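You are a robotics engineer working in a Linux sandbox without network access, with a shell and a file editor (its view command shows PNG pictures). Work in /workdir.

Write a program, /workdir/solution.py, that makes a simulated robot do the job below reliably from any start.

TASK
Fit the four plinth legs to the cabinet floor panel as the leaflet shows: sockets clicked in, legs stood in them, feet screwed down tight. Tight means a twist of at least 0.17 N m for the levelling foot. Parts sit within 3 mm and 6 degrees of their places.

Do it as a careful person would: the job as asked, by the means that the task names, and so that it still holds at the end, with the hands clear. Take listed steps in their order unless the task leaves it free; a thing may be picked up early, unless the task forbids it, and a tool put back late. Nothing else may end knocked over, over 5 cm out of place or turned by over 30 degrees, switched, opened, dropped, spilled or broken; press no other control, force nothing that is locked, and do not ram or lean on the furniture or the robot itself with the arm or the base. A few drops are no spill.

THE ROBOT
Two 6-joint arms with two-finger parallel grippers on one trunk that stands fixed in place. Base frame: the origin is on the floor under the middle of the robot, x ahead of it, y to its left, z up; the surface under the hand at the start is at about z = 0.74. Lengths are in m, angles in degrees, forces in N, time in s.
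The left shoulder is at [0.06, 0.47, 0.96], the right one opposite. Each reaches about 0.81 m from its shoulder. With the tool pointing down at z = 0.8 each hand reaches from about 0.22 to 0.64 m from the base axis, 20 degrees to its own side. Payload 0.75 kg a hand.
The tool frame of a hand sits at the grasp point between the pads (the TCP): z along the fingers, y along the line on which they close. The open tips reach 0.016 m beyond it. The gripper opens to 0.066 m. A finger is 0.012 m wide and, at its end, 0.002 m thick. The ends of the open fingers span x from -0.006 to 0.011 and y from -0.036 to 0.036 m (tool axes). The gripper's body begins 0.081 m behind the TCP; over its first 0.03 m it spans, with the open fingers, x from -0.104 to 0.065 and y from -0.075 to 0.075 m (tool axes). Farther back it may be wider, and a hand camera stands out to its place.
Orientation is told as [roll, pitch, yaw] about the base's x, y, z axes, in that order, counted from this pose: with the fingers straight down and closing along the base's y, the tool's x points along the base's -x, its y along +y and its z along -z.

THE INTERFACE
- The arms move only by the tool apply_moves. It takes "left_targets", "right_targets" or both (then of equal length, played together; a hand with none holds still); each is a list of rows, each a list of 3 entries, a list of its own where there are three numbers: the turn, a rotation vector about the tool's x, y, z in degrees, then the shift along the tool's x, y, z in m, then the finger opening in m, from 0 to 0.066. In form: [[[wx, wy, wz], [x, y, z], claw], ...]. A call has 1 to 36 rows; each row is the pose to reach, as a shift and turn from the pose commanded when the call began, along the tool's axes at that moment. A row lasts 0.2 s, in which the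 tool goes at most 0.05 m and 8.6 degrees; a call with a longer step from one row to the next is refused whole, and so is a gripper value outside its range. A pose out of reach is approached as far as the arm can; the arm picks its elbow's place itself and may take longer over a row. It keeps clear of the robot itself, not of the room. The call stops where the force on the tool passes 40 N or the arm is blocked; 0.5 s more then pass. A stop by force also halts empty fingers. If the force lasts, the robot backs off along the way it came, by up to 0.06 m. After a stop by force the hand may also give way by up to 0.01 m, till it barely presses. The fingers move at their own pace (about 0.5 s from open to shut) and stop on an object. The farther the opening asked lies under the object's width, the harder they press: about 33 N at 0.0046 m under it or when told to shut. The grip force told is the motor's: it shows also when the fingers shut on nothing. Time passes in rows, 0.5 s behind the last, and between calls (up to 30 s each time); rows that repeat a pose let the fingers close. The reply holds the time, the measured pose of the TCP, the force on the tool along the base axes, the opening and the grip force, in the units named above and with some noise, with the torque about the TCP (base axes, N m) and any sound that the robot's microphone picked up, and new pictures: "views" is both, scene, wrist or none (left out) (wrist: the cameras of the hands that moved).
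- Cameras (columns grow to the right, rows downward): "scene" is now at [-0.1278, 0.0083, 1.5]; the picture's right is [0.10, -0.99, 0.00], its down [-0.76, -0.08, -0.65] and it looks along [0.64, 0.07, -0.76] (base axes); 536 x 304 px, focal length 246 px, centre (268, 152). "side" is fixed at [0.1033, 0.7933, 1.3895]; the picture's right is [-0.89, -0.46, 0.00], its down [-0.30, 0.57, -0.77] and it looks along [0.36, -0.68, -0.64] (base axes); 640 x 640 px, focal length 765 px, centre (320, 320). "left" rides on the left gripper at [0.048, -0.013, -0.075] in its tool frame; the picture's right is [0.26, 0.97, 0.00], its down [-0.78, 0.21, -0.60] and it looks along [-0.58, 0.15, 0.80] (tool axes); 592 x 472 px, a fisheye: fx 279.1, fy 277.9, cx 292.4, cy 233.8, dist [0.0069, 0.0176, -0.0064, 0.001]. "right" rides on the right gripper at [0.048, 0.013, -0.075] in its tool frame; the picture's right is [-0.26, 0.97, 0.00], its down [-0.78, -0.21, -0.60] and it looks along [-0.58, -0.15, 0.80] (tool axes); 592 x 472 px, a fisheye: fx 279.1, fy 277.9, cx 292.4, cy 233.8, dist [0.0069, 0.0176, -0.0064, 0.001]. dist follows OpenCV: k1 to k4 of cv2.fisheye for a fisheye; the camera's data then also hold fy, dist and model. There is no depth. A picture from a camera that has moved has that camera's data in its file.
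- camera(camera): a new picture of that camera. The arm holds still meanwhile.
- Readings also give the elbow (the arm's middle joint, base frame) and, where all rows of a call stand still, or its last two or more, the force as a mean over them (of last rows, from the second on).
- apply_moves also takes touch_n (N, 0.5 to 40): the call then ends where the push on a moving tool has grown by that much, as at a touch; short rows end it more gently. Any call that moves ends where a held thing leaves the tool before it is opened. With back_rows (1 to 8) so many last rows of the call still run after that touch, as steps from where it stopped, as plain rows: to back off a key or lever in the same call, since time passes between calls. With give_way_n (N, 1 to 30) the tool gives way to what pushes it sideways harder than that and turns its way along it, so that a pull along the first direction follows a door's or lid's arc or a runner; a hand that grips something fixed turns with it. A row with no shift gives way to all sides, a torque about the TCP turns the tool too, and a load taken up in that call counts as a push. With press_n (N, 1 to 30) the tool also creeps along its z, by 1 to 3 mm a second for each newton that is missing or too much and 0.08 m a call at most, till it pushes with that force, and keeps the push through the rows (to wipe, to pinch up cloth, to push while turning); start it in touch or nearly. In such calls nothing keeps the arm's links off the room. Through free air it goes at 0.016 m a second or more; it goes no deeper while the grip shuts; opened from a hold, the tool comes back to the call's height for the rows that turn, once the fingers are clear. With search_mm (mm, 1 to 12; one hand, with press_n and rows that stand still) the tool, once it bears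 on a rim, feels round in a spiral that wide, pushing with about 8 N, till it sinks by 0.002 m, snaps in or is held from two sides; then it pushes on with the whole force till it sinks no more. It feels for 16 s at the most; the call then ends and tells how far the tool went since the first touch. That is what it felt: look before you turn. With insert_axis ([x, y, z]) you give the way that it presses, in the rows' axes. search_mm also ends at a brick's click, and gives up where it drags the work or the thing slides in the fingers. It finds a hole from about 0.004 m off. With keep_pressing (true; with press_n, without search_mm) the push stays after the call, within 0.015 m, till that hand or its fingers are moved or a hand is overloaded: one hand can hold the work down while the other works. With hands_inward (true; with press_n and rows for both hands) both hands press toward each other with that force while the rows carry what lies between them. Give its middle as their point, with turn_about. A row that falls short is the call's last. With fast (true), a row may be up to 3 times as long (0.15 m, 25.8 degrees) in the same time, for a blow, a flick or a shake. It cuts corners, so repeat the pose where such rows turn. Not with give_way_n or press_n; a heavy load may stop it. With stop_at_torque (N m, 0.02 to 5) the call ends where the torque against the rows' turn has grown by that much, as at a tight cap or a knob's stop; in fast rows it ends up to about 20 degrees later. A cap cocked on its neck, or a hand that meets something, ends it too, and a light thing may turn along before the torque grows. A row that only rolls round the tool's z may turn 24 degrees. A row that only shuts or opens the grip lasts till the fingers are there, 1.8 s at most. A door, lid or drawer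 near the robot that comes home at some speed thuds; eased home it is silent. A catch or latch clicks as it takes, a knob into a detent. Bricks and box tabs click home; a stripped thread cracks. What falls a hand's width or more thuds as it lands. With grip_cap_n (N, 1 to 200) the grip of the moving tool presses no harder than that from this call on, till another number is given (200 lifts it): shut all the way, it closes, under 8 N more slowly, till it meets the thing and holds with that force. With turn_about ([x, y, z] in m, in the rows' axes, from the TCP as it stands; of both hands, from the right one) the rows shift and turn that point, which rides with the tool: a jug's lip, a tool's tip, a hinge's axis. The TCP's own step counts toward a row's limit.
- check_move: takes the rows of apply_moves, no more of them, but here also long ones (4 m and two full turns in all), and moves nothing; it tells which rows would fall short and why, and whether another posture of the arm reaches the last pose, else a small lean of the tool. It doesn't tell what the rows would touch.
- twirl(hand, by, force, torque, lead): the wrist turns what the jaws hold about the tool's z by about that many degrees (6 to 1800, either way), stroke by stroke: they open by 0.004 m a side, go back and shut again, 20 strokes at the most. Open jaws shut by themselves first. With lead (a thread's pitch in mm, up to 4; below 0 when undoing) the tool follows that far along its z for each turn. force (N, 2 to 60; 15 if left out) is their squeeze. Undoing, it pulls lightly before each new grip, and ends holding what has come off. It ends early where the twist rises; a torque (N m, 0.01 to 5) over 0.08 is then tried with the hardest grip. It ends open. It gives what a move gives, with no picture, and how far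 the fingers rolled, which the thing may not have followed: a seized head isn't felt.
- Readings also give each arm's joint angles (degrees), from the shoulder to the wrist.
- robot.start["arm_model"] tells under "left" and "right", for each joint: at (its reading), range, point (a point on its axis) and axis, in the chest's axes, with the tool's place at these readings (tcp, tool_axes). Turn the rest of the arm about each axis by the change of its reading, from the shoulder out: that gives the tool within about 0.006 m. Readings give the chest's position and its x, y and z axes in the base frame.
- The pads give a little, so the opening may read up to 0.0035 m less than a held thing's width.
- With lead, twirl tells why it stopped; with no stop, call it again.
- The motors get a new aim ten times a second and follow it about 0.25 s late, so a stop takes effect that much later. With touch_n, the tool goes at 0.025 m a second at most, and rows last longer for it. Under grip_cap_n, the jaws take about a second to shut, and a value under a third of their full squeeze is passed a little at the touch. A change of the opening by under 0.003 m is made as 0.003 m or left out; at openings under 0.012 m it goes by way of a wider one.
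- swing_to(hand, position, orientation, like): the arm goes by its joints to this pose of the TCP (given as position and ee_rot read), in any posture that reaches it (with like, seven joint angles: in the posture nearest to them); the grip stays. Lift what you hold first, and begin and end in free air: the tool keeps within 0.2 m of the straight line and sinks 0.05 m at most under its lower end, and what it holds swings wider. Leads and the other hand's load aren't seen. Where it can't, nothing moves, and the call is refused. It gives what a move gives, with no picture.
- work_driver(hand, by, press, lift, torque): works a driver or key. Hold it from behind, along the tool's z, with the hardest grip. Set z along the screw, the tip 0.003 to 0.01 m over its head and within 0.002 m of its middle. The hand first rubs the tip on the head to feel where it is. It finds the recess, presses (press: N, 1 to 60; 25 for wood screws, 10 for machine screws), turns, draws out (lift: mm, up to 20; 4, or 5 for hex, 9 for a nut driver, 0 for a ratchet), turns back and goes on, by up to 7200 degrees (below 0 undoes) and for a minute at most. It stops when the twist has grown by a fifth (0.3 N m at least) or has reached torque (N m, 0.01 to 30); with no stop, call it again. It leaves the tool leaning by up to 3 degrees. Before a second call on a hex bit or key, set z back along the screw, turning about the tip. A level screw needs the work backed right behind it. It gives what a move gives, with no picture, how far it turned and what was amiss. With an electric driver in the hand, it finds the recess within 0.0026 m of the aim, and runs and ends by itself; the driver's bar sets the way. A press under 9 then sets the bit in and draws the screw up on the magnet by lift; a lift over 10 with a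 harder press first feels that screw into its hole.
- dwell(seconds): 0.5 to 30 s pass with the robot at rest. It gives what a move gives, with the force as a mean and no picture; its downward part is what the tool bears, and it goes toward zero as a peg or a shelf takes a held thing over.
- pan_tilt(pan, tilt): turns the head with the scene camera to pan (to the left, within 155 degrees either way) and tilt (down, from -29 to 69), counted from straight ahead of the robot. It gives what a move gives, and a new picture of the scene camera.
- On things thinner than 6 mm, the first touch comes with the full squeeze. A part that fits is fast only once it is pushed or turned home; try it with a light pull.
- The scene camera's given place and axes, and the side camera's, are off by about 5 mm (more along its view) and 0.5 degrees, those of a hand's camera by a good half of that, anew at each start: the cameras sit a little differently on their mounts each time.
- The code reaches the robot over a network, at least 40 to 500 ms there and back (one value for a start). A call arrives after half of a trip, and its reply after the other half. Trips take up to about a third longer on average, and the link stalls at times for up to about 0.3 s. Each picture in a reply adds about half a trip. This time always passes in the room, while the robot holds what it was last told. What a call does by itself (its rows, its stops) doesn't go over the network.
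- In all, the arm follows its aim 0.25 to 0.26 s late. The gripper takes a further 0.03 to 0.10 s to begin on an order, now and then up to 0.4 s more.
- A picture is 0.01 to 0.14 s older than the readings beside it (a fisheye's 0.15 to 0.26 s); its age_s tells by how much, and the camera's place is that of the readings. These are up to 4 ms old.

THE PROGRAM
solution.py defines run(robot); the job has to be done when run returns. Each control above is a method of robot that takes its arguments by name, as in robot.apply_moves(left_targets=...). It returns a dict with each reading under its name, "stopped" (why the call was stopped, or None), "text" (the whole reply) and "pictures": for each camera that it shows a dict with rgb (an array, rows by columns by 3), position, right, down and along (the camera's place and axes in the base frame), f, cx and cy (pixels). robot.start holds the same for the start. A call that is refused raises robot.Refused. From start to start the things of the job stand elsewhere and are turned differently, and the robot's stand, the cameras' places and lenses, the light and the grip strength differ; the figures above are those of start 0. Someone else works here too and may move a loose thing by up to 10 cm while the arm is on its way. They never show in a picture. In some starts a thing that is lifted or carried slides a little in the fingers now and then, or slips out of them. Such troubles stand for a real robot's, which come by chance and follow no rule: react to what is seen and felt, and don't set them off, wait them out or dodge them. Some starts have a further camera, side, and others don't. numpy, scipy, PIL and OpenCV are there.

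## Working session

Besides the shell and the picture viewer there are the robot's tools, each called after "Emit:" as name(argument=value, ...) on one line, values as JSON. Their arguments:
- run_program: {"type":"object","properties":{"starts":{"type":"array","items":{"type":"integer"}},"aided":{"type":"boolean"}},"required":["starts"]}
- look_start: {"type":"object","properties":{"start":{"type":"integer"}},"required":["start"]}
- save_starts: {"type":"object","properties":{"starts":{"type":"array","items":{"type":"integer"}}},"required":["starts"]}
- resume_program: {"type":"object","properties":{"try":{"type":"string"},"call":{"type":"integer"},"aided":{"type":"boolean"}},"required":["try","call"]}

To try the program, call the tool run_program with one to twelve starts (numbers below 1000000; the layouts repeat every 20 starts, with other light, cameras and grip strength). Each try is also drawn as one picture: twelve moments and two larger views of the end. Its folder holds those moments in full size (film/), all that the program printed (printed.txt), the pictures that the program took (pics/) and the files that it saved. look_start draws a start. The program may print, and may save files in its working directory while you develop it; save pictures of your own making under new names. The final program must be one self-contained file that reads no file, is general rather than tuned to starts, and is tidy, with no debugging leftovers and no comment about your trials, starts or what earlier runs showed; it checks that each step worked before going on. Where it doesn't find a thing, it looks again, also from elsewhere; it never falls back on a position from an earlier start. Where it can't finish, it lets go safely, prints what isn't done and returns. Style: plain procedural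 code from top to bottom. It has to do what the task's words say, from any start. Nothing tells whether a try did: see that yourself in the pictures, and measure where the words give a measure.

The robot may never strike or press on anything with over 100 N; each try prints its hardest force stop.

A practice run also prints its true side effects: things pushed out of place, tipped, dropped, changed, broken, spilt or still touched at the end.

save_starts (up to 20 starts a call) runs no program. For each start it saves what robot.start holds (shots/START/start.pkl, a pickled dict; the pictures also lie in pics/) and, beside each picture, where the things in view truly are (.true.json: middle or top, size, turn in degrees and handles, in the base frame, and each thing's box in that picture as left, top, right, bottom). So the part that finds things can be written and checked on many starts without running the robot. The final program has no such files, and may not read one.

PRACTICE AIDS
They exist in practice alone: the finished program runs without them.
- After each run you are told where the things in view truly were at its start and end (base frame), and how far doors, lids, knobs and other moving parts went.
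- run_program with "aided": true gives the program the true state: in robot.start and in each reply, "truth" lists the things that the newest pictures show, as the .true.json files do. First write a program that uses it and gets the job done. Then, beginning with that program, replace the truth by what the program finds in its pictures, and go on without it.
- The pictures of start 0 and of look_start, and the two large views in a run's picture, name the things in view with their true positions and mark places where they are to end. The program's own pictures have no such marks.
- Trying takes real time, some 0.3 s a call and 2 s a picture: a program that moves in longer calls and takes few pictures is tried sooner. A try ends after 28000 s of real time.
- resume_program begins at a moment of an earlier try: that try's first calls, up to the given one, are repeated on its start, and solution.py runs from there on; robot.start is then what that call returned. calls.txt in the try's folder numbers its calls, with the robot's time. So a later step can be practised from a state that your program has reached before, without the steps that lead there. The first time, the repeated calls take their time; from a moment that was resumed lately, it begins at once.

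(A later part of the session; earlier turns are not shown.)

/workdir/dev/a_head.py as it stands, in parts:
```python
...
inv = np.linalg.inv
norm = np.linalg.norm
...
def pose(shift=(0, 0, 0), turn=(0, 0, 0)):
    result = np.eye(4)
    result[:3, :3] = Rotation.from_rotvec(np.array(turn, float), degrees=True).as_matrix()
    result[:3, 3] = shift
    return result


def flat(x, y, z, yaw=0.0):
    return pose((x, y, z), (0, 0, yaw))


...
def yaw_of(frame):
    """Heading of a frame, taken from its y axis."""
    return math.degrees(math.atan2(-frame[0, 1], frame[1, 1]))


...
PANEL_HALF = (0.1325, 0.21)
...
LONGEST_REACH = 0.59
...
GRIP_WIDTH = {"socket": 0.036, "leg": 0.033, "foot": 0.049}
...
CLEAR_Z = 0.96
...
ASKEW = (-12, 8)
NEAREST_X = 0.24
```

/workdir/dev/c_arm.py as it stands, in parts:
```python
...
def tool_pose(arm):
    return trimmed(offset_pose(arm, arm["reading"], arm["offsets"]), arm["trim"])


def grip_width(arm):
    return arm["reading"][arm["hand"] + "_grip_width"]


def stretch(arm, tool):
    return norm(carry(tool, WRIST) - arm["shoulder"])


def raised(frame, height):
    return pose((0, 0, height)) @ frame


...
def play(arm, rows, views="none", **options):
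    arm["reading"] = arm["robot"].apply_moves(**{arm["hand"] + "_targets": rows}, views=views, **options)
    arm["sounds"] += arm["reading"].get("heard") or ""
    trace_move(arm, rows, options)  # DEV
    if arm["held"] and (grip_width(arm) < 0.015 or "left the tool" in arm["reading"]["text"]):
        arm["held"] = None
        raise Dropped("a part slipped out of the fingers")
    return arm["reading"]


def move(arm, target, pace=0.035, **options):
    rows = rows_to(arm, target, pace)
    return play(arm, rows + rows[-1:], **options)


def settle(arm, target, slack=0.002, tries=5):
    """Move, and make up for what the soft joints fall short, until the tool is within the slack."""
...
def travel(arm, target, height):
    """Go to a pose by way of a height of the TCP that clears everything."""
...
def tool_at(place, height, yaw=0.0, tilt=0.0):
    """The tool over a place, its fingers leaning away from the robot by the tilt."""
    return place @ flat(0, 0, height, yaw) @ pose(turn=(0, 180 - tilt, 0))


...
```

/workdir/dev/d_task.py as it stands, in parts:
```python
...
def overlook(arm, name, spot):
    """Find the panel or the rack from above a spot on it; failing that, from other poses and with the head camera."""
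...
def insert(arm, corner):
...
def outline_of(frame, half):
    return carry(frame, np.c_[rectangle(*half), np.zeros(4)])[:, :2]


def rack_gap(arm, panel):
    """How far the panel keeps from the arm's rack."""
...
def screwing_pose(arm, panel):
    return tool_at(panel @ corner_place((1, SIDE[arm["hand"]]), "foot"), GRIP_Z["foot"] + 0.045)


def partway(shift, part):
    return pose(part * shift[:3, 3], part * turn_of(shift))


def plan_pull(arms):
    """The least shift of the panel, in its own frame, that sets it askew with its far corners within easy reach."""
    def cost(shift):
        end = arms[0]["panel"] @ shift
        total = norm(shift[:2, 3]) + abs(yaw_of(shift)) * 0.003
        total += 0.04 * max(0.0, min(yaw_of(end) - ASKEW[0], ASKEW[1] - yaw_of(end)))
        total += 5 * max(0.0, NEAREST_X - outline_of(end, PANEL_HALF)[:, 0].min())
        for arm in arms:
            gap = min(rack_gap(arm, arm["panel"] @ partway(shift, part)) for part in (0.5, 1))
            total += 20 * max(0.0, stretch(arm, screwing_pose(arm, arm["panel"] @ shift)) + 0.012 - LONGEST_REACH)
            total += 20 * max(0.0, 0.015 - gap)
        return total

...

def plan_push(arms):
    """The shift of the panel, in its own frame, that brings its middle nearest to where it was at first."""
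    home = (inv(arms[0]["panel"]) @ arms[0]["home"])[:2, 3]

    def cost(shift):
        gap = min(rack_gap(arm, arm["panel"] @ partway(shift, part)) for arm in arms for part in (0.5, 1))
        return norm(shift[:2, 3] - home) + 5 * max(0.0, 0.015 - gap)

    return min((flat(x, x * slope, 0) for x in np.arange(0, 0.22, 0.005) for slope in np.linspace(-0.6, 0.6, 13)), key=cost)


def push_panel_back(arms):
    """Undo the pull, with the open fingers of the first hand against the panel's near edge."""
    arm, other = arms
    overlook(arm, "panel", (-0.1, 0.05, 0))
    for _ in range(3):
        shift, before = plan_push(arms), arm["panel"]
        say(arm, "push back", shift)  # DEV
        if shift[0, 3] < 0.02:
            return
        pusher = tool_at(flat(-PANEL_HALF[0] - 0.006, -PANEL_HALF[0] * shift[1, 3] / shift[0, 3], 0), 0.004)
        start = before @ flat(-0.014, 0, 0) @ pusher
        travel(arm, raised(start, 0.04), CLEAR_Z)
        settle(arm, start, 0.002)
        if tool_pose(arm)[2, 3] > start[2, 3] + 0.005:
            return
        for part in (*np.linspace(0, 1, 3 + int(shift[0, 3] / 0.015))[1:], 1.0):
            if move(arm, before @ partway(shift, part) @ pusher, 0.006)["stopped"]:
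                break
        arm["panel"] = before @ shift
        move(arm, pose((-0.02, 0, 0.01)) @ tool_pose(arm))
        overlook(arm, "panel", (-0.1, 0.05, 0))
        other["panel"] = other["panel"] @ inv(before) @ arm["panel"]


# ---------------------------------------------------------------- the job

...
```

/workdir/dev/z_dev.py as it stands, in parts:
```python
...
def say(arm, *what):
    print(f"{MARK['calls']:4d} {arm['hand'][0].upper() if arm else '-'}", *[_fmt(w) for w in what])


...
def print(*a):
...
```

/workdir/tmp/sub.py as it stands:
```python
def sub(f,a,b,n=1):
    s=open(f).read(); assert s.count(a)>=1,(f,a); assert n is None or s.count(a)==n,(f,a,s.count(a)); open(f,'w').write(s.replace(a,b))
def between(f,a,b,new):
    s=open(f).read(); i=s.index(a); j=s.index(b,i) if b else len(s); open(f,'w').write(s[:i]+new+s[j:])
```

```bash
cd /workdir && cat dev/b_vision.py; cat dev/ev.py dev/replay.py
```

```text
# ---------------------------------------------------------------- pictures

def pixels(view, points):
    """Where points, given in the camera's frame, show in the picture."""
    x, y, z = np.moveaxis(points, -1, 0)
    if view.get("model") == "fisheye":
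        radius = np.maximum(np.hypot(x, y), 1e-9)
        angle = np.arctan2(radius, z)
        scale = angle * np.polyval([*view["dist"][::-1], 1], np.minimum(angle, 1.5) ** 2) / radius
    else:
        scale = 1 / np.maximum(z, 1e-6)
    return np.stack([view["cx"] + view["f"] * x * scale, view["cy"] + view.get("fy", view["f"]) * y * scale], -1)


def fisheye_rays(view, spots):
    x, y = (spots[..., 0] - view["cx"]) / view["f"], (spots[..., 1] - view["cy"]) / view["fy"]
    bent = np.maximum(np.hypot(x, y), 1e-9)
    angle = bent
    for _ in range(6):
        angle = bent / np.polyval([*view["dist"][::-1], 1], angle ** 2)
    return np.stack([x * np.sin(angle) / bent, y * np.sin(angle) / bent, np.cos(angle)], -1)


def sample(image, spots):
    """Image values at pixel positions of any shape; 0 outside the image."""
    listed = np.clip(spots.reshape(-1, 2), -10, 5000).astype(np.float32)
    padded = np.vstack([listed, np.zeros((-len(listed) % 512 or 512, 2), np.float32)]).reshape(-1, 512, 2)
    values = cv2.remap(image, padded, None, cv2.INTER_LINEAR)
    return values.reshape(-1, *image.shape[2:])[:len(listed)].reshape(spots.shape[:-1] + image.shape[2:])


def ramp(values, low, high):
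    return np.clip((values - low) / (high - low), 0, 1)


def stated_pose(picture):
    stated = pose(picture["position"])
    stated[:3, :3] = Rotation.from_matrix(np.array([picture[axis] for axis in ("right", "down", "along")]).T).as_matrix()
    return stated


# Edge channels, as mixes of red, green and blue: black parts against wood or panel, plain shade,
# panel against wood, grey legs against wood or panel.
AGAINST_GROUND, SHADE, WHITENESS, WARMTH = range(4)
CHANNELS = np.array([(1.4, 0.3, -0.7), (0.3, 0.4, 0.3), (-0.3, 0.2, 1.1), (2.4, 0.3, -1.7)], np.float32).T


def make_view(picture, blockers=()):
    """A picture with its colours scaled by the table's, and with what is known to block the sight."""
    rgb = picture["rgb"].astype(np.float32)
    red, green, blue = np.moveaxis(rgb, -1, 0)
    wooden = (red > 60) & (blue < 0.64 * red) & (green > 0.55 * red) & (green < 0.9 * red)
    table = np.median(rgb[wooden], 0) if wooden.sum() > 500 else np.array([180, 139, 90])
    image = (rgb / table * (1.0, 0.77, 0.5)).astype(np.float32)
    red, _, blue = np.moveaxis(cv2.GaussianBlur(image, (0, 0), 0.7), -1, 0)
    warm = ramp((red - blue) / (red + 0.05), 0.2, 0.32)
    colours = {"wood": warm * ramp(red, 0.35, 0.5),
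               "lit wood": warm * ramp(red, 0.7, 0.95),
               "dim wood": warm * (1 - ramp(red, 0.7, 0.95)),
               "white": (1 - warm) * ramp(red, 0.7, 0.9),
               "dark": np.maximum(1 - ramp(red, 0.3, 0.45), (1 - warm) * (1 - ramp(red, 0.55, 0.7))),
               "grey": (1 - warm) * ramp(red, 0.25, 0.38) * (1 - ramp(red, 0.8, 1.0))}
    colours["plastic"] = np.maximum(colours["dark"], colours["grey"])
    colours["ground"] = colours["wood"] + colours["white"]
    view = dict(picture, image=image @ CHANNELS, blockers=list(blockers))
    clear = np.ones(red.shape, np.float32)
    if view.get("model") == "fisheye":
        spots = np.moveaxis(np.mgrid[1.5:red.shape[1]:4, 1.5:red.shape[0]:4], 0, -1).swapaxes(0, 1)
        rays = fisheye_rays(view, spots)
        free = ~hidden(rays.reshape(-1, 3), view["blockers"]).reshape(spots.shape[:2]) & (rays[..., 2] > 0.53)
        clear = cv2.resize(free.astype(np.float32), red.shape[::-1])
    view["colours"] = {name: ((2.5 * share - 1.5) * clear).astype(np.float32) for name, share in colours.items()}
    view["clear"] = clear
    return view


# ---------------------------------------------------------------- shapes as a camera sees them

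def hull(points, margin):
    """The planes round a convex body, moved outward by the margin."""
    planes = np.unique(ConvexHull(points).equations.round(7), axis=0)
    return planes - (0, 0, 0, margin)


def prism_hull(outline, bottom, top, margin):
    outline = outline[::max(1, len(outline) // 24)]
    return hull([(x, y, z) for x, y in outline for z in (bottom, top)], margin)


OUTER_HULLS = {kind: [prism_hull(*prism, 0.0008) for prism in prisms] for kind, prisms in PRISMS.items()}
INNER_HULLS = {kind: [prism_hull(*prism, -0.0003) for prism in prisms] for kind, prisms in PRISMS.items()}


def finger_hulls(opening):
    return [hull((np.array(points) / 1000 + (0, opening / 2, 0)) * (1, side, 1), 0.0008)
            for points in FINGER_HULLS for side in (-1, 1)]


def placed(hulls, frame):
    return [planes @ inv(frame) for planes in hulls]


def hidden(points, hulls):
    """Which points, given in the camera's frame, lie behind or within one of the bodies."""
    result = np.zeros(len(points), bool)
    for planes in hulls:
        slope = points @ planes[:, :3].T
        crossing = -planes[:, 3] / np.where(np.abs(slope) < 1e-12, 1e-12, slope)
        enter = np.where(slope < 0, crossing, 0).max(1)
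        leave = np.where(slope >= 0, crossing, 1).min(1)
        result |= np.maximum(enter, 0) < np.minimum(leave, 1)
    return result


def along_edge(start, end, outward, channel, sign, spacing):
    """Rows of: point, direction, outward direction, colour channel, sign of the outward step (0: either),
    and whether the edge surely shows."""
    start, end = np.array(start, float), np.array(end, float)
    length = norm(end - start)
    count = max(1, round(length / spacing))
    rows = np.tile(np.r_[start, (end - start) / length, outward, channel, sign, channel != SHADE], (count, 1))
    rows[:, :3] += (np.arange(count)[:, None] + 0.5) / count * (end - start)
    return rows


def edges_of(kind, eye):
    """The edges of one thing that show from the eye, in the thing's frame."""
    found = []
    for index, (outline, bottom, top) in enumerate(PRISMS[kind]):
        contour, crease = (AGAINST_GROUND, 1, 0.0025), (SHADE, -1, 0.0025)
        if kind in BOARDS:
            contour = crease = (WHITENESS if kind == "panel" else SHADE, -1, 0.004)
        elif (kind, index) == ("whole leg", 0):
            contour = (WARMTH, 0, 0.0012)
        elif "leg" in kind:
            contour = (WARMTH, 1, 0.0025)
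        ends = np.roll(outline, -1, 0)
        normals = (ends - outline)[:, ::-1] * (1, -1)
        facing = ((eye[:2] - outline) * normals).sum(1) > 0
        upper, lower = (top, bottom) if eye[2] > top else (bottom, top)
        rows = []
        for i, (a, b) in enumerate(zip(outline, ends)):
            outward = (*normals[i] / norm(normals[i]), 0)
            if not facing[i] or kind in (*BOARDS, "socket"):
                rows.append(along_edge((*a, upper), (*b, upper), outward, *(crease if facing[i] else contour)))
            if facing[i] and kind not in BOARDS:
                rows.append(along_edge((*a, lower), (*b, lower), outward, *contour))
            if facing[i] != facing[i - 1] and kind not in BOARDS:
                rows.append(along_edge((*a, bottom), (*a, top), (*a / norm(a), 0), *contour))
        rows = np.vstack(rows)
        others = placed([planes for k, planes in enumerate(INNER_HULLS[kind]) if k != index], pose(-eye))
        found.append(rows[~hidden(rows[:, :3] - eye, others)])
    rim = (AGAINST_GROUND, -1, 0.004) if kind == "rack" else crease
    for outline, height in OPENINGS[kind] if eye[2] > PRISMS[kind][-1][2] else []:
        for a, b in zip(outline, np.roll(outline, -1, 0)):
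            inward = (b - a)[::-1] * (-1, 1) / norm(b - a)
            found.append(along_edge((*a, height), (*b, height), (*inward, 0), *rim))
    return np.vstack(found)


def group_edges(group, eye):
    """The edges of a group, a list of (kind, pose), that show from the eye."""
    bodies = [placed(OUTER_HULLS[kind], pose(-eye) @ frame) if kind not in BOARDS else [] for kind, frame in group]
    found = []
    for index, (kind, frame) in enumerate(group):
        rows = edges_of(kind, carry(inv(frame), eye))
        rows[:, :9] = (rows[:, :9].reshape(-1, 3) @ frame[:3, :3].T).reshape(-1, 9)
        rows[:, :3] += frame[:3, 3]
        found.append(rows[~hidden(rows[:, :3] - eye, sum(bodies[:index] + bodies[index + 1:], []))])
    rows = np.vstack(found)
    rows[:, 11] *= ~hidden(3 * (rows[:, :3] + 0.003 * rows[:, 6:9] - eye), sum(bodies, []))
    return rows


def finger_edges(opening):
    rows = []
    for side in (-1, 1):
        for start, end, outward in FINGER_EDGES:
            a, b = ((np.array(point) / 1000 + (0, opening / 2, 0)) * (1, side, 1) for point in (start, end))
            rows.append(along_edge(a, b, np.array(outward) * (1, side, 1), AGAINST_GROUND, 1, norm(b - a) / 16)[2:-2])
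    return np.vstack(rows)


# ---------------------------------------------------------------- fine fit to edges

def match_edges(view, rows, frame, reach, blockers):
    """For each visible edge point: the nearest like step in the picture, within reach (pixels)."""
    points = carry(frame, rows[:, :3])
    spots = pixels(view, points)
    height, width = view["clear"].shape
    visible = ((spots > 4) & (spots < (width - 5, height - 5))).all(1) & (points[:, 2] > 0.53 * norm(points, axis=1))
    visible &= ~hidden(points, blockers)
    rows, spots = rows[visible], spots[visible]
    tangent = pixels(view, carry(frame, rows[:, :3] + 1e-4 * rows[:, 3:6])) - spots
    tangent /= np.maximum(norm(tangent, axis=1, keepdims=True), 1e-12)
    normal = tangent[:, ::-1] * (1, -1)
    outward = pixels(view, carry(frame, rows[:, :3] + 1e-4 * rows[:, 6:9])) - spots
    normal *= np.where((outward * normal).sum(1) < 0, -1, 1)[:, None]
    offsets = np.arange(-reach - 1.5, reach + 1.6, 0.5)
    lines = spots[:, None] + offsets[:, None] * normal[:, None]
    profile = sum(sample(view["image"], lines + k * tangent[:, None]) for k in (-1, 0, 1)) / 3
    profile = profile[np.arange(len(rows)), :, rows[:, 9].astype(int)]
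    step = profile[:, 4:] - profile[:, :-4]
    step = np.where(rows[:, 10:11] == 0, np.abs(step), step * rows[:, 10:11])
    contrast = step / (profile[:, 4:] + profile[:, :-4] + 0.3)
    before, peak, after, offsets = step[:, :-2], step[:, 1:-1], step[:, 2:], offsets[3:-3]
    merit = np.minimum(contrast[:, 1:-1], 0.2) * np.exp(-(offsets / reach) ** 2)
    merit *= (peak >= before) & (peak > after) & (contrast[:, 1:-1] > 0.03)
    if blockers:
        rows[:, 11] *= sample(view["clear"], spots + 4 * normal) > 0.5
        merit *= (sample(view["clear"], lines[:, 3:-3]) > 0.3) | (reach <= 4)
    best = np.arange(len(rows)), merit.argmax(1)
    bend = np.minimum(before[best] - 2 * peak[best] + after[best], -1e-9)
    found = offsets[best[1]] + 0.25 * np.clip((before[best] - after[best]) / bend, -1, 1)
    weight = np.where(merit[best] > 0, ramp(contrast[:, 1:-1][best], 0.02, 0.1), 0)
    return rows, spots + found[:, None] * normal, normal, weight


def fit_edges(view, edges, place, spread, reaches, blockers=None):
    """Find the numbers x, expected within +-spread, for which the edges at place(x) match the picture.

    edges(eye) lists the edges and place(x) is their pose in the camera's frame. Returns x, how many
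    points of the outlines match and what share of the visible ones that is.
    """
    blockers = view["blockers"] if blockers is None else blockers
    spread = np.array(spread, float)
    x = np.zeros(len(spread))
    for reach in reaches:
        frame = place(x * spread)
        rows, targets, normal, weight = match_edges(view, edges(inv(frame)[:3, 3]), frame, reach, blockers)
        if (weight > 0).sum() < 8:
            return x * spread, 0, 0.0
        tolerance = max(0.5, reach / 4)

        def misfit(values):
            return ((pixels(view, carry(place(values * spread), rows[:, :3])) - targets) * normal).sum(1)

        for _ in range(4):
            error = misfit(x)
            slope = np.stack([(misfit(x + nudge) - error) / 0.01 for nudge in np.eye(len(x)) * 0.01], 1)
            trust = weight / (1 + (error / tolerance) ** 2) / (1.5 * tolerance) ** 2
            x = x - np.linalg.solve(slope.T @ (slope * trust[:, None]) + np.eye(len(x)), slope.T @ (trust * error) + x)
    matched = ((weight > 0) & (np.abs(misfit(x)) < 1.2))[rows[:, 11] > 0]
    trace_fit(view, rows, targets, weight, misfit(x), place(x * spread))  # DEV
    return x * spread, int(matched.sum()), matched.sum() / max(len(matched), 16)


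# ---------------------------------------------------------------- coarse search by colour

def colour_probes(group, eye):
    """Points on and round a group, with the colour that each should show: {(colour, z): [(x, y, weight)]}."""
    listed = []
    for kind, frame in group:
        if kind == "panel":
            for colour, margin, z in (("white", -0.009, 0.0), ("wood", 0.012, -0.018)):
                corners = rectangle(PANEL_HALF[0] + margin, PANEL_HALF[1] + margin)
                rim = [a + (b - a) * t for a, b in zip(corners, np.roll(corners, -1, 0)) for t in np.arange(12) / 12]
                listed += [(colour, carry(frame, (x, y, z)), 1.0) for x, y in rim]
            continue
        if kind == "rack":
            for middle, radius in RACK_HOLES:
                for colour, ring in (("dim wood", polygon(5, radius * 0.55)), ("lit wood", polygon(6, radius + 0.008))):
                    listed += [(colour, carry(frame, (x, y, 0.0)), 1.0) for x, y in ring + middle]
            continue
        if kind == "leg":
            inner = [("plastic", (x, y, z)) for z in (0.026, 0.103) for x, y in polygon(8, 0.012)]
            inner += [("grey", (x, y, 0.03)) for x, y in polygon(4, 0.01, 45)]
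            outer = [(x, y, z) for z in (0.024, 0.104) for x, y in polygon(16, 0.024)]
        else:
            radius, z = (0.022, 0.004) if kind == "socket" else (0.019, 0.033)
            inner = [("dark", (x, y, z)) for x, y in np.vstack([polygon(9, radius), polygon(3, 0.008)])]
            outer = [(x, y, z - 0.003) for x, y in polygon(16, radius + 0.014)]
        listed += [(colour, carry(frame, point), 1.0) for colour, point in inner]
        listed += [("ground", carry(frame, point), 1.0) for point in outer]
    bodies = [planes for kind, frame in group if kind not in BOARDS
              for planes in placed(OUTER_HULLS[kind], pose(-eye) @ frame)]
    covered = hidden(np.array([point - eye for _, point, _ in listed]) * 1.5, bodies)
    probes = {}
    for (colour, point, weight), behind in zip(listed, covered):
        if colour in ("dark", "grey", "plastic") or not behind:
            probes.setdefault((colour, round(point[2], 3)), []).append((point[0], point[1], weight))
    return probes


def search(view, camera, group, guess, span, turn, cell=0.003):
    """The best place for a group within span (x, y) and turn of the guess.

    Returns the place, the score there (1 is a full match, 0 none) and the share of it that is in sight.
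    """
    probes = colour_probes(group, carry(inv(guess), camera[:3, 3]))
    radius = max(math.hypot(x, y) for points in probes.values() for x, y, _ in points)
    border = int(radius / cell) + 2
    nx, ny = (int(half / cell) + 1 for half in span)
    grid = np.moveaxis(np.mgrid[-nx - border:nx + border + 1, -ny - border:ny + border + 1, 0:1], 0, -1)[:, :, 0] * cell
    maps = {}
    for colour, z in probes:
        spots = pixels(view, carry(inv(camera), grid + guess[:3, 3] + (0, 0, z)))
        maps[colour, z] = cv2.blur(sample(view["colours"][colour], spots), (3, 3))
    total = sum(weight for points in probes.values() for _, _, weight in points)
    steps = int(turn / math.degrees(2 * cell / radius))
    best, best_score = guess, -1.0
    for yaw in yaw_of(guess) + np.linspace(-turn, turn, 2 * steps + 1) * (steps > 0):
        score = np.zeros((2 * nx + 1, 2 * ny + 1), np.float32)
        rotation = flat(0, 0, 0, yaw)[:2, :2]
        for key, points in probes.items():
            for x, y, weight in points:
                i, j = np.rint(rotation @ (x, y) / cell).astype(int) + border
                score += weight * maps[key][i:i + 2 * nx + 1, j:j + 2 * ny + 1]
        i, j = np.unravel_index(score.argmax(), score.shape)
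        if score[i, j] / total > best_score:
            best_score = float(score[i, j] / total)
            best = flat(*guess[:3, 3] + ((i - nx) * cell, (j - ny) * cell, 0), yaw)
    points = np.array([(x, y, z) for (_, z), listed in probes.items() for x, y, _ in listed])
    return best, best_score, float(sample(view["clear"], pixels(view, carry(inv(camera) @ best, points))).mean())
"""python3 dev/ev.py RUNPREFIX : events per run"""
import sys, glob, pickle, re, numpy as np
for d in sorted(glob.glob(f'/workdir/runs/{sys.argv[1]}_start*'), key=lambda s: int(s.split('start')[1])):
    T = open(d + '/trace.txt').read().split('\n')
    print('==', d.split('/')[-1], [l for l in T if l and not l[:4].strip().isdigit()])
    L = pickle.load(open(d + '/log.pkl', 'rb')); last = {}
    for i, (n, k, r) in enumerate(L):
        for x in r.get('truth') or []:
            if 'rack' in x['name'] or 'panel' in x['name']:
                key = x['name'][-5:] + ('' if 'panel' in x['name'] else 'L' if x['centre'][1] > 0 else 'R')
                if key in last:
                    dd = (np.array(x['centre'][:2]) - last[key][1]['centre'][:2]) * 1e3
                    if np.hypot(*dd) > 7: print(f'     moved {key} {last[key][0]}-{i} t={r.get("time")} {dd.round()} {x["yaw"] - last[key][1]["yaw"]}')
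                last[key] = (i, x)
        if r.get('heard') and r['heard'] != 'snap': print('     heard', i, r['heard'])
    for l in T:
        m = re.search(r'held \w+ \[(.*?)\] \[(.*?)\]', l)
        big = m and (max(abs(float(v)) for v in m[1].split()) > 2.5 or max(abs(float(v)) for v in m[2].split()[:2]) > 2.5)
        if 'FAILED' in l or big or ('stopped in' in l and 'it sank' not in l) or ('went since' in l and 'it sank' not in l): print(l[:220])
"""python3 dev/replay.py RUN [--now] [CALL[,CALL..] ...] : replays a run's log through its (or the present) program and draws the fits at those calls."""
import sys, pickle, types, cv2, numpy as np
sys.path.insert(0, '/workdir/dev')
from mont import mont
class Done(BaseException): pass
def replay(run, now=False, upto=None, quiet=False, moves=False, keep=()):
    L = pickle.load(open(f'/workdir/runs/{run}/log.pkl', 'rb'))
    import os
    numbers = sorted({int(f.split('_')[0]) for f in os.listdir(f'/workdir/runs/{run}/pics') if f.endswith('.png')})
    index = dict(zip([i for i, l in enumerate(L) if l[2].get('pictures')], numbers))
    def full(i):
        r = dict(L[i][2])
        if r.get('pictures'):
            r['pictures'] = {c: dict(p, rgb=cv2.imread(f'/workdir/runs/{run}/pics/{index[i]:03d}_{c}.png')[..., ::-1]) for c, p in r['pictures'].items()}
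        return r
    class Robot:
        class Refused(Exception): pass
        def __init__(s): s.start = full(0); s.i = 0
        def __getattr__(s, name):
            def call(**kw):
                s.i += 1
                if s.i >= len(L) or (upto and s.i > upto): raise Done()
                if L[s.i][0] != name or L[s.i][1].get('views') != kw.get('views'): print('DIVERGED at', s.i, name, L[s.i][0]); raise Done()
                return full(s.i)
            return call
    m = types.ModuleType('sol')
    exec(compile(open('/workdir/solution.py' if now else f'/workdir/runs/{run}/solution.py').read(), 'sol', 'exec'), m.__dict__)
    m.MARK['replay'] = True; m.MARK['moves'] = moves; m.MARK['keep'] = keep
    keeper = m.trace_fit
    m.trace_fit = lambda *a: keeper(*a) if m.MARK['calls'] in keep else None
    if quiet: m.say = lambda *a: None
    try: m.run(Robot())
    except Done: pass
    return m, L
def draw(m, fits, zoom=2, gamma=0.6):
    view = fits[0][1]
    im = (255 * (view['rgb'][..., ::-1] / 255.) ** gamma).astype(np.uint8)
    im = cv2.resize(im, None, fx=zoom, fy=zoom, interpolation=cv2.INTER_CUBIC)
    for _, view, rows, targets, weight, err, frame in fits:
        for q, w, e in zip(m.pixels(view, m.carry(frame, rows[:, :3])), weight, err):
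            cv2.circle(im, tuple(int(v) for v in ((q + 0.5) * zoom - 0.5) * 16), 8 * zoom, (255, 0, 0) if w == 0 else (0, 255, 0) if abs(e) < 1 else (0, 0, 255), -1, cv2.LINE_AA, 4)
    return im
if __name__ == '__main__':
    args = [a for a in sys.argv[2:] if not a.startswith('--')]
    calls = [int(a) for a in args]
    m, L = replay(sys.argv[1], '--now' in sys.argv, max(calls) if calls else None, quiet='--say' not in sys.argv and bool(calls), moves='--moves' in sys.argv, keep=calls)
    ims = []
    for c in calls:
        fits = [f for f in m.FITS if f[0] == c]
        if '--last' in sys.argv: fits = fits[-1:]
        if '--crop' in sys.argv: ims.append(draw(m, fits, 3)[240:1080, 450:1350])
        else: ims.append(draw(m, fits, 2))
    if ims: mont(ims, 1 if len(ims) == 1 else 2 if len(ims) <= 4 else 3, '/workdir/tmp/m.png', 1.0 if len(ims) == 1 else 0.62 if len(ims) <= 4 else 0.5, calls)
```

```bash
cd /workdir && awk '$1>=95 && $1<=135' runs/037_start50/trace.txt | cut -c1-230; echo; awk '$1>=218 && $1<=232' runs/037_start59/trace.txt | cut -c1-260
```

```text
  99 R  held socket [-0.1 -0.2 -0.6] [-0.3 -0.1 -0.3] 42 1.00 1 36.00 
  99 R  find panel <467.0 59.5 yaw -2.6> 138 1.00 1 trim [0.0 0.0 0.1] 
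 102 R  held socket [0.0 0.0 -0.0] [0.0 -0.0 -0.1] 42 1.00 1 36.00 
 102 R  find panel <466.4 58.9 yaw -2.6> 143 1.00 1 trim [0.1 0.2 0.5] 
 109 R   at <1.2 -0.5 10.9 yaw 0.2 lean 0.3>
 110 R    move 8 [0.0 0.0 0.0] [7, [-0.006, 0.007, 1.0]] -> [378.4 -90.9 782.2] [-0.5 0.1 -2.6] F [-5.4 -5.5 12.3] g 36.00 
 110 R   gap -9.92 <1.1 1.1 1.1 yaw 0.1 lean 0.3>
 111 R    move 10 [0.0 0.0 0.0] [20, [-0.006, 0.007, 1.0]] -> [378.5 -90.9 781.9] [-0.5 0.1 -2.6] F [-8.6 -7.9 21.0] g 36.00 
 112 R    move 10 [0.0 0.0 0.0] [26, [-0.006, 0.007, 1.0]] -> [378.2 -91.0 781.2] [-0.5 0.1 -2.6] F [-11.5 -12.0 27.2] g 36.00 heard: snap
 113 R    move 10 [0.0 0.0 0.0] [5, [-0.006, 0.007, 1.0]] -> [378.0 -91.1 781.4] [-0.6 0.1 -2.6] F [-3.6 -4.1 9.8] g 36.00 
 118 R  find panel <438.4 79.6 yaw 9.5> 222 0.98 2 trim [-0.0 0.0 -0.1] 
 118 R  seated socket <0.2 -0.1 -0.6 yaw 0.2 lean 0.2> 65 0.92 
 118 -    truth leg socket [0.383, -0.088, 0.767] -80.00 0 [0.747, 0.786]
 124 L  find panel <478.5 76.1 yaw -1.1> 42 0.14 2 trim [-0.0 0.0 -0.3] FAILED
 124 L  search panel <448.0 93.4 yaw 9.8> 0.47 0.63
 124 L  find panel <446.7 90.6 yaw 10.2> 243 1.00 1 trim [0.1 0.0 0.4] 
 127 L  find panel <445.7 88.6 yaw 10.0> 243 0.99 1 trim [0.1 0.0 -0.0] 
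 132 R  find panel <438.5 79.1 yaw 9.5> 239 0.99 1 trim [-0.0 -0.1 -0.3] 
 135 R  find panel <438.4 79.6 yaw 9.5> 246 1.00 1 trim [-0.0 0.0 0.1] 

 219 R  part socket <-0.2 -0.2 0.0 yaw 0.2> 61 0.95 
 219 R take socket -1 (1, -1) [0.0 -0.0 0.0]
 225 R    move 4 [0.0 0.0 0.0]  -> [461.5 -348.8 791.0] [0.1 0.7 -14.1] F [-0.5 0.3 -0.5] g 36.10 stopped in row 4 (right hand): the held thing left the tool
 226 R  grasped [3.9 -1.0 0.9] [0.2 -0.6 0.1] 36.10
```

```bash
cd /workdir && for s in 57 40 55 51; do echo == $s; grep -n "pull\|stretch" runs/037_start$s/trace.txt | cut -c1-200; grep "cal " runs/037_start$s/trace.txt | sed -n 10p | cut -c1-200; sed -n '/push back/,$p' runs/037_start$s/trace.txt | cut -c1-220; done
```

```text
== 57
72: 148 - pull <-110.0 -10.0 0.0 yaw -8.0>
76: 165 L  stretch 576.10 gap 29.12
80: 170 R  stretch 566.96 gap 27.00
  18 L cal [0.0 -0.0 0.0 0.2 0.5 0.5 0.4] <526.4 54.9 yaw -3.9> 0.53
 828 L push back <105.0 31.5 0.0 yaw -0.0>
 847 L  find panel <520.1 36.4 yaw -12.7> 561 0.99 1 trim [0.0 0.1 -0.7] 
 847 L push back <60.0 36.0 0.0 yaw -0.0>
 860 L    move 6 [-14.7 25.0 7.2]  -> [408.4 -8.7 768.2] [-1.0 -0.1 -14.2] F [1.7 -2.4 -0.1] g 65.90 stopped in row 6 (left hand): the arm was blocked (hand on something outside)
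 865 L  find panel <558.1 37.6 yaw -10.5> 510 0.99 2 trim [0.1 0.0 0.1] 
 865 L push back <15.0 9.0 0.0 yaw -0.0>
Done: four legs are fitted.
== 40
69: 148 - pull <-100.0 20.0 0.0 yaw -22.0>
73: 168 L  stretch 575.84 gap 68.15
77: 173 R  stretch 562.69 gap 36.25
  20 L cal [0.0 -0.2 0.0 0.1 1.0 1.8 -0.4] <519.2 53.0 yaw 9.1> 0.48
 806 L push back <105.0 31.5 0.0 yaw -0.0>
 826 L  find panel <514.0 28.8 yaw -15.9> 545 0.99 2 trim [-0.0 -0.0 -0.5] 
 826 L push back <35.0 21.0 0.0 yaw -0.0>
 842 L  find panel <549.4 26.2 yaw -14.9> 541 0.99 1 trim [0.0 -0.0 -0.2] 
 842 L push back <10.0 6.0 0.0 yaw -0.0>
Done: four legs are fitted.
== 55
72: 145 - pull <-70.0 20.0 0.0 yaw -22.0>
76: 163 L  stretch 570.60 gap 41.71
80: 168 R  stretch 566.66 gap 78.23
  19 L cal [0.0 0.0 0.0 0.0 -2.5 2.0 0.0] <499.2 58.1 yaw 9.4> 0.37
 813 L push back <80.0 8.0 0.0 yaw -0.0>
 833 L  find panel <497.4 51.5 yaw -13.9> 566 0.98 1 trim [-0.1 -0.0 -0.0] 
 833 L push back <5.0 3.0 0.0 yaw -0.0>
Done: four legs are fitted.
== 51
78: 164 - pull <-110.0 -20.0 0.0 yaw -8.0>
82: 182 L  stretch 574.31 gap 20.31
86: 187 R  stretch 545.26 gap 38.13
  18 L cal [0.0 0.1 0.0 0.2 -3.9 0.5 -0.8] <530.9 70.5 yaw -4.0> 0.28
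 836 L push back <110.0 33.0 0.0 yaw -0.0>
 854 L  find panel <527.3 42.7 yaw -12.8> 553 0.99 1 trim [-0.0 0.1 -1.0] 
 854 L push back <10.0 6.0 0.0 yaw -0.0>
Done: four legs are fitted.
```

```bash
cd /workdir && cat tmp/t_plan.py; cat tmp/sub.py; grep -h "left the tool" runs/03[3-7]*/trace.txt | cut -c1-250; grep -l "left the tool" runs/03[3-7]*/trace.txt
```

```text
import sys,glob,pickle,json,time,numpy as np
sys.path.insert(0,'/workdir')
from solution import *
for s in range(20):
    T=[]
    for f in glob.glob(f'/workdir/shots/{s}/pics/*.true.json'):
        t=json.load(open(f)); T+=t if isinstance(t,list) else t['things']
    P=lambda t,z:flat(*t['centre'][:2],z,wrap(t['yaw']+90,180))
    panel=P([t for t in T if 'panel' in t['name']][0],PANEL_Z)
    class R: start=pickle.load(open(f'/workdir/shots/{s}/start.pkl','rb'))
    arms=[make_arm(R,h) for h in HANDS]
    for a in arms:
        side=SIDE[a['hand']]
        r=[t for t in T if 'rack' in t['name'] and t['centre'][1]*side>0]
        if r: a['rack']=P(r[0],RACK_Z)
        else:
            ft=[t for t in T if 'foot' in t['name'] and t['centre'][1]*side>0]
            c=np.mean(np.unique([t['centre'] for t in ft],axis=0),0); a['rack']=flat(c[0],c[1],RACK_Z,wrap(ft[0]['yaw']+90,180))
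        a['panel']=panel
    t0=time.time(); sh=plan_pull(arms); end=panel@sh
    home=flat(*panel[:3,3],yaw_of(end))
    print(s,f'yaw {yaw_of(panel):.0f}->{yaw_of(end):.0f} shift',(end[:2,3]-panel[:2,3])*1e3,'x',round(end[0,3],3),'gaps0',[round(rack_gap(a,panel)*1e3) for a in arms],'end',[round(rack_gap(a,end)*1e3) for a in arms],'home',[round(rack_gap(a,home)*1e3) for a in arms],'str',[round(stretch(a,screwing_pose(a,end))*1e3) for a in arms],round(time.time()-t0,1))
def sub(f,a,b,n=1):
    s=open(f).read(); assert s.count(a)>=1,(f,a); assert n is None or s.count(a)==n,(f,a,s.count(a)); open(f,'w').write(s.replace(a,b))
def between(f,a,b,new):
    s=open(f).read(); i=s.index(a); j=s.index(b,i) if b else len(s); open(f,'w').write(s[:i]+new+s[j:])
  99 R    move 2 [-2.9 0.8 -23.1]  -> [397.3 -284.6 816.1] [-0.6 0.6 -7.7] F [0.4 0.3 -0.9] g 0.00 stopped in row 2 (right hand): the held thing left the tool
 225 R    move 4 [0.0 0.0 0.0]  -> [461.5 -348.8 791.0] [0.1 0.7 -14.1] F [-0.5 0.3 -0.5] g 36.10 stopped in row 4 (right hand): the held thing left the tool
runs/033_start35/trace.txt
runs/037_start59/trace.txt
```

```bash
cd /workdir && cp -r dev tmp/dev_037 && cat > tmp/edit1.py <<'EOF'
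import sys; sys.path.insert(0,'/workdir/tmp')
from sub import *
C,D,A='/workdir/dev/c_arm.py','/workdir/dev/d_task.py','/workdir/dev/a_head.py'
sub(C,'''    if arm["held"] and (grip_width(arm) < 0.015 or "left the tool" in arm["reading"]["text"]):
''','''    if arm["held"] and grip_width(arm) < GRIP_WIDTH[arm["held"][0]] - 0.012:
''')
between(D,'def plan_push(arms):','# ---------------------------------------------------------------- the job','''def plan_push(arms):
    """How far to push the panel straight ahead to bring it nearest to where it was at first."""
    panel = arms[0]["panel"]
    distance = 0.0
    while distance < (inv(panel) @ arms[0]["home"])[0, 3]:
        if min(rack_gap(arm, panel @ flat(distance + 0.005, 0, 0)) for arm in arms) < 0.01:
            break
        distance += 0.005
    return distance


def push_panel_back(arms):
    """Undo the pull, with the open fingers of the first hand against the panel's near edge."""
    arm, other = arms
    pusher = tool_at(flat(-PANEL_HALF[0] - 0.006, 0, 0), 0.004)
    overlook(arm, "panel", (-0.1, 0.05, 0))
    for _ in range(3):
        distance, before = plan_push(arms), arm["panel"]
        say(arm, "push back", distance * 1e3, inv(arm["home"]) @ before)  # DEV
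        if distance < 0.02:
            return
        start = before @ flat(-0.014, 0, 0) @ pusher
        travel(arm, raised(start, 0.04), CLEAR_Z)
        settle(arm, start, 0.002)
        if tool_pose(arm)[2, 3] < start[2, 3] + 0.005:
            for ahead in (*np.arange(0.015, distance, 0.015), distance, distance):
                arm["panel"] = before @ flat(ahead, 0, 0)
                if move(arm, arm["panel"] @ pusher, 0.006)["stopped"]:
                    break
        move(arm, pose((-0.02, 0, 0.01)) @ tool_pose(arm))
        overlook(arm, "panel", (-0.1, 0.05, 0))
        other["panel"] = other["panel"] @ inv(before) @ arm["panel"]


''')
sub(D,'''        total = norm(shift[:2, 3]) + abs(yaw_of(shift)) * 0.003
''','''        total = norm(shift[:2, 3]) + abs(yaw_of(shift)) * 0.003 + 2 * max(0.0, abs(inv(shift)[1, 3]) - 0.015)
''')
EOF
python3 tmp/edit1.py && dev/build.sh && cat >> tmp/t_plan.py <<'EOF'
    for a in arms: a['home']=panel; a['panel']=end
    d=plan_push(arms); fin=end@flat(d,0,0); print('     push',round(d*1e3),'final',((fin-panel)[:2,3]*1e3).round())
EOF
python3 tmp/t_plan.py; rm -f trace.txt
```

```text
0 yaw 9->-13 shift [-113.34   12.42] x 0.416 gaps0 [31, 50] end [53, 51] home [40, 31] str [568, 572] 3.0
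     push 115 final [ -1. -13.]
1 yaw 9->-13 shift [-83.71  17.12] x 0.421 gaps0 [21, 80] end [51, 84] home [48, 50] str [576, 572] 3.0
     push 90 final [ 4. -3.]
2 yaw -2->-12 shift [-89.6   13.13] x 0.416 gaps0 [43, 51] end [32, 60] home [26, 66] str [567, 573] 2.8
     push 95 final [ 3. -7.]
3 yaw -4->-12 shift [-39.2   12.77] x 0.424 gaps0 [45, 67] end [23, 75] home [29, 57] str [577, 573] 3.1
     push 45 final [5. 3.]
4 yaw -5->-13 shift [-58.9   15.19] x 0.422 gaps0 [36, 62] end [24, 61] home [25, 47] str [579, 569] 3.0
     push 65 final [4. 1.]
5 yaw -6->-12 shift [-78.52  18.31] x 0.421 gaps0 [64, 69] end [61, 68] home [62, 58] str [577, 569] 3.0
     push 85 final [5. 1.]
6 yaw -11->-13 shift [-49.08   9.54] x 0.419 gaps0 [59, 67] end [59, 72] home [57, 63] str [573, 571] 3.0
     push 50 final [-0. -2.]
7 yaw -2->-12 shift [-109.24   23.83] x 0.421 gaps0 [77, 58] end [99, 59] home [97, 39] str [577, 568] 3.2
     push 115 final [ 3. -0.]
8 yaw -8->-12 shift [-58.02  18.25] x 0.422 gaps0 [46, 62] end [42, 72] home [48, 55] str [575, 573] 3.0
     push 65 final [6. 5.]
9 yaw 1->-13 shift [-50.34  19.12] x 0.422 gaps0 [54, 67] end [26, 75] home [33, 60] str [578, 570] 3.0
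     push 55 final [3. 7.]
10 yaw -2->-12 shift [-49.97   1.74] x 0.417 gaps0 [33, 69] end [33, 52] home [25, 51] str [571, 569] 3.0
     push 50 final [-1. -9.]
11 yaw -5->-11 shift [-110.45   -0.37] x 0.416 gaps0 [28, 65] end [15, 54] home [19, 55] str [567, 570] 3.0
     push 110 final [ -2. -21.]
12 yaw 5->9 shift [-67.99 -26.02] x 0.403 gaps0 [36, 33] end [54, 22] home [39, 37] str [537, 577] 3.0
     push 75 final [  6. -14.]
13 yaw -3->-13 shift [-118.79   26.25] x 0.423 gaps0 [32, 24] end [32, 54] home [30, 5] str [577, 573] 3.1
     push 100 final [-21.   4.]
14 yaw 8->-12 shift [-91.91   7.28] x 0.415 gaps0 [54, 31] end [45, 40] home [49, 41] str [567, 571] 3.3
     push 95 final [  1. -12.]
15 yaw 8->-12 shift [-82.     8.67] x 0.419 gaps0 [53, 65] end [53, 80] home [53, 81] str [573, 569] 3.1
     push 85 final [ 1. -9.]
16 yaw 2->-12 shift [-109.58  -13.83] x 0.424 gaps0 [43, 59] end [22, 55] home [22, 34] str [578, 574] 3.3
     push 80 final [-31. -30.]
17 yaw -3->-13 shift [-109.85    5.76] x 0.422 gaps0 [30, 37] end [16, 38] home [15, 18] str [576, 573] 2.9
     push 80 final [-32. -12.]
18 yaw 1->-13 shift [-59.99  -1.05] x 0.419 gaps0 [28, 56] end [49, 59] home [35, 73] str [572, 572] 3.2
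     push 60 final [ -2. -15.]
19 yaw -2->-12 shift [-59.61  12.09] x 0.418 gaps0 [70, 50] end [74, 47] home [73, 48] str [575, 567] 3.2
     push 65 final [ 4. -1.]
```

```bash
cd /workdir && cat > tmp/edit2.py <<'EOF'
import sys; sys.path.insert(0,'/workdir/tmp')
from sub import *
C,D,A='/workdir/dev/c_arm.py','/workdir/dev/d_task.py','/workdir/dev/a_head.py'
between(D,'def plan_pull(arms):','def move_both','''def plan_pull(arms):
    """The least shift of the panel, in its own frame, that sets it askew with its far corners within easy reach
    and that a straight push can undo."""
    def cost(shift):
        end, (back, aside) = arms[0]["panel"] @ shift, inv(shift)[:2, 3]
        total = norm(shift[:2, 3]) + abs(yaw_of(shift)) * 0.003 + 2 * max(0.0, abs(aside) - 0.015)
        total += 0.04 * max(0.0, min(yaw_of(end) - ASKEW[0], ASKEW[1] - yaw_of(end)))
        total += 5 * max(0.0, NEAREST_X - outline_of(end, PANEL_HALF)[:, 0].min())
        for arm in arms:
            gap = min(rack_gap(arm, arm["panel"] @ partway(shift, part)) for part in (0.5, 1))
            total += 20 * max(0.0, stretch(arm, screwing_pose(arm, arm["panel"] @ shift)) + 0.012 - LONGEST_REACH)
            total += 20 * max(0.0, 0.015 - gap) + 5 * max(0.0, 0.012 - rack_gap(arm, end @ flat(back, 0, 0)))
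        return total

    return min((flat(x, y, 0, yaw) for x in np.arange(0, -0.22, -0.01) for y in np.arange(-0.07, 0.071, 0.01)
                for yaw in range(-24, 13, 2)), key=cost)


''')
EOF
python3 tmp/edit2.py && dev/build.sh && python3 tmp/t_plan.py | paste - - | cut -c1-200; rm -f trace.txt
```

```text
0 yaw 9->-13 shift [-113.34   12.42] x 0.416 gaps0 [31, 50] end [53, 51] home [40, 31] str [568, 572] 3.9	     push 115 final [ -1. -13.]
1 yaw 9->-13 shift [-83.71  17.12] x 0.421 gaps0 [21, 80] end [51, 84] home [48, 50] str [576, 572] 4.1	     push 90 final [ 4. -3.]
2 yaw -2->-12 shift [-89.6   13.13] x 0.416 gaps0 [43, 51] end [32, 60] home [26, 66] str [567, 573] 3.6	     push 95 final [ 3. -7.]
3 yaw -4->-12 shift [-39.2   12.77] x 0.424 gaps0 [45, 67] end [23, 75] home [29, 57] str [577, 573] 3.7	     push 45 final [5. 3.]
4 yaw -5->-13 shift [-58.9   15.19] x 0.422 gaps0 [36, 62] end [24, 61] home [25, 47] str [579, 569] 3.7	     push 65 final [4. 1.]
5 yaw -6->-12 shift [-78.52  18.31] x 0.421 gaps0 [64, 69] end [61, 68] home [62, 58] str [577, 569] 3.7	     push 85 final [5. 1.]
6 yaw -11->-13 shift [-49.08   9.54] x 0.419 gaps0 [59, 67] end [59, 72] home [57, 63] str [573, 571] 3.9	     push 50 final [-0. -2.]
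7 yaw -2->-12 shift [-109.24   23.83] x 0.421 gaps0 [77, 58] end [99, 59] home [97, 39] str [577, 568] 3.9	     push 115 final [ 3. -0.]
8 yaw -8->-12 shift [-58.02  18.25] x 0.422 gaps0 [46, 62] end [42, 72] home [48, 55] str [575, 573] 4.2	     push 65 final [6. 5.]
9 yaw 1->-13 shift [-50.34  19.12] x 0.422 gaps0 [54, 67] end [26, 75] home [33, 60] str [578, 570] 3.9	     push 55 final [3. 7.]
10 yaw -2->-12 shift [-49.97   1.74] x 0.417 gaps0 [33, 69] end [33, 52] home [25, 51] str [571, 569] 3.9	     push 50 final [-1. -9.]
11 yaw -5->-11 shift [-110.45   -0.37] x 0.416 gaps0 [28, 65] end [15, 54] home [19, 55] str [567, 570] 3.8	     push 110 final [ -2. -21.]
12 yaw 5->9 shift [-67.99 -26.02] x 0.403 gaps0 [36, 33] end [54, 22] home [39, 37] str [537, 577] 3.7	     push 75 final [  6. -14.]
13 yaw -3->-13 shift [-128.25   36.76] x 0.414 gaps0 [32, 24] end [23, 66] home [30, 5] str [564, 573] 3.6	     push 135 final [3. 6.]
14 yaw 8->-12 shift [-91.91   7.28] x 0.415 gaps0 [54, 31] end [45, 40] home [49, 41] str [567, 571] 3.9	     push 95 final [  1. -12.]
15 yaw 8->-12 shift [-82.     8.67] x 0.419 gaps0 [53, 65] end [53, 80] home [53, 81] str [573, 569] 4.1	     push 85 final [ 1. -9.]
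16 yaw 2->-12 shift [-119.93   -4.19] x 0.414 gaps0 [43, 59] end [15, 68] home [22, 34] str [565, 573] 3.8	     push 100 final [-22. -25.]
17 yaw -3->-13 shift [-109.85    5.76] x 0.422 gaps0 [30, 37] end [16, 38] home [15, 18] str [576, 573] 3.7	     push 80 final [-32. -12.]
18 yaw 1->-13 shift [-59.99  -1.05] x 0.419 gaps0 [28, 56] end [49, 59] home [35, 73] str [572, 572] 4.0	     push 60 final [ -2. -15.]
19 yaw -2->-12 shift [-59.61  12.09] x 0.418 gaps0 [70, 50] end [74, 47] home [73, 48] str [575, 567] 3.4	     push 65 final [ 4. -1.]
```

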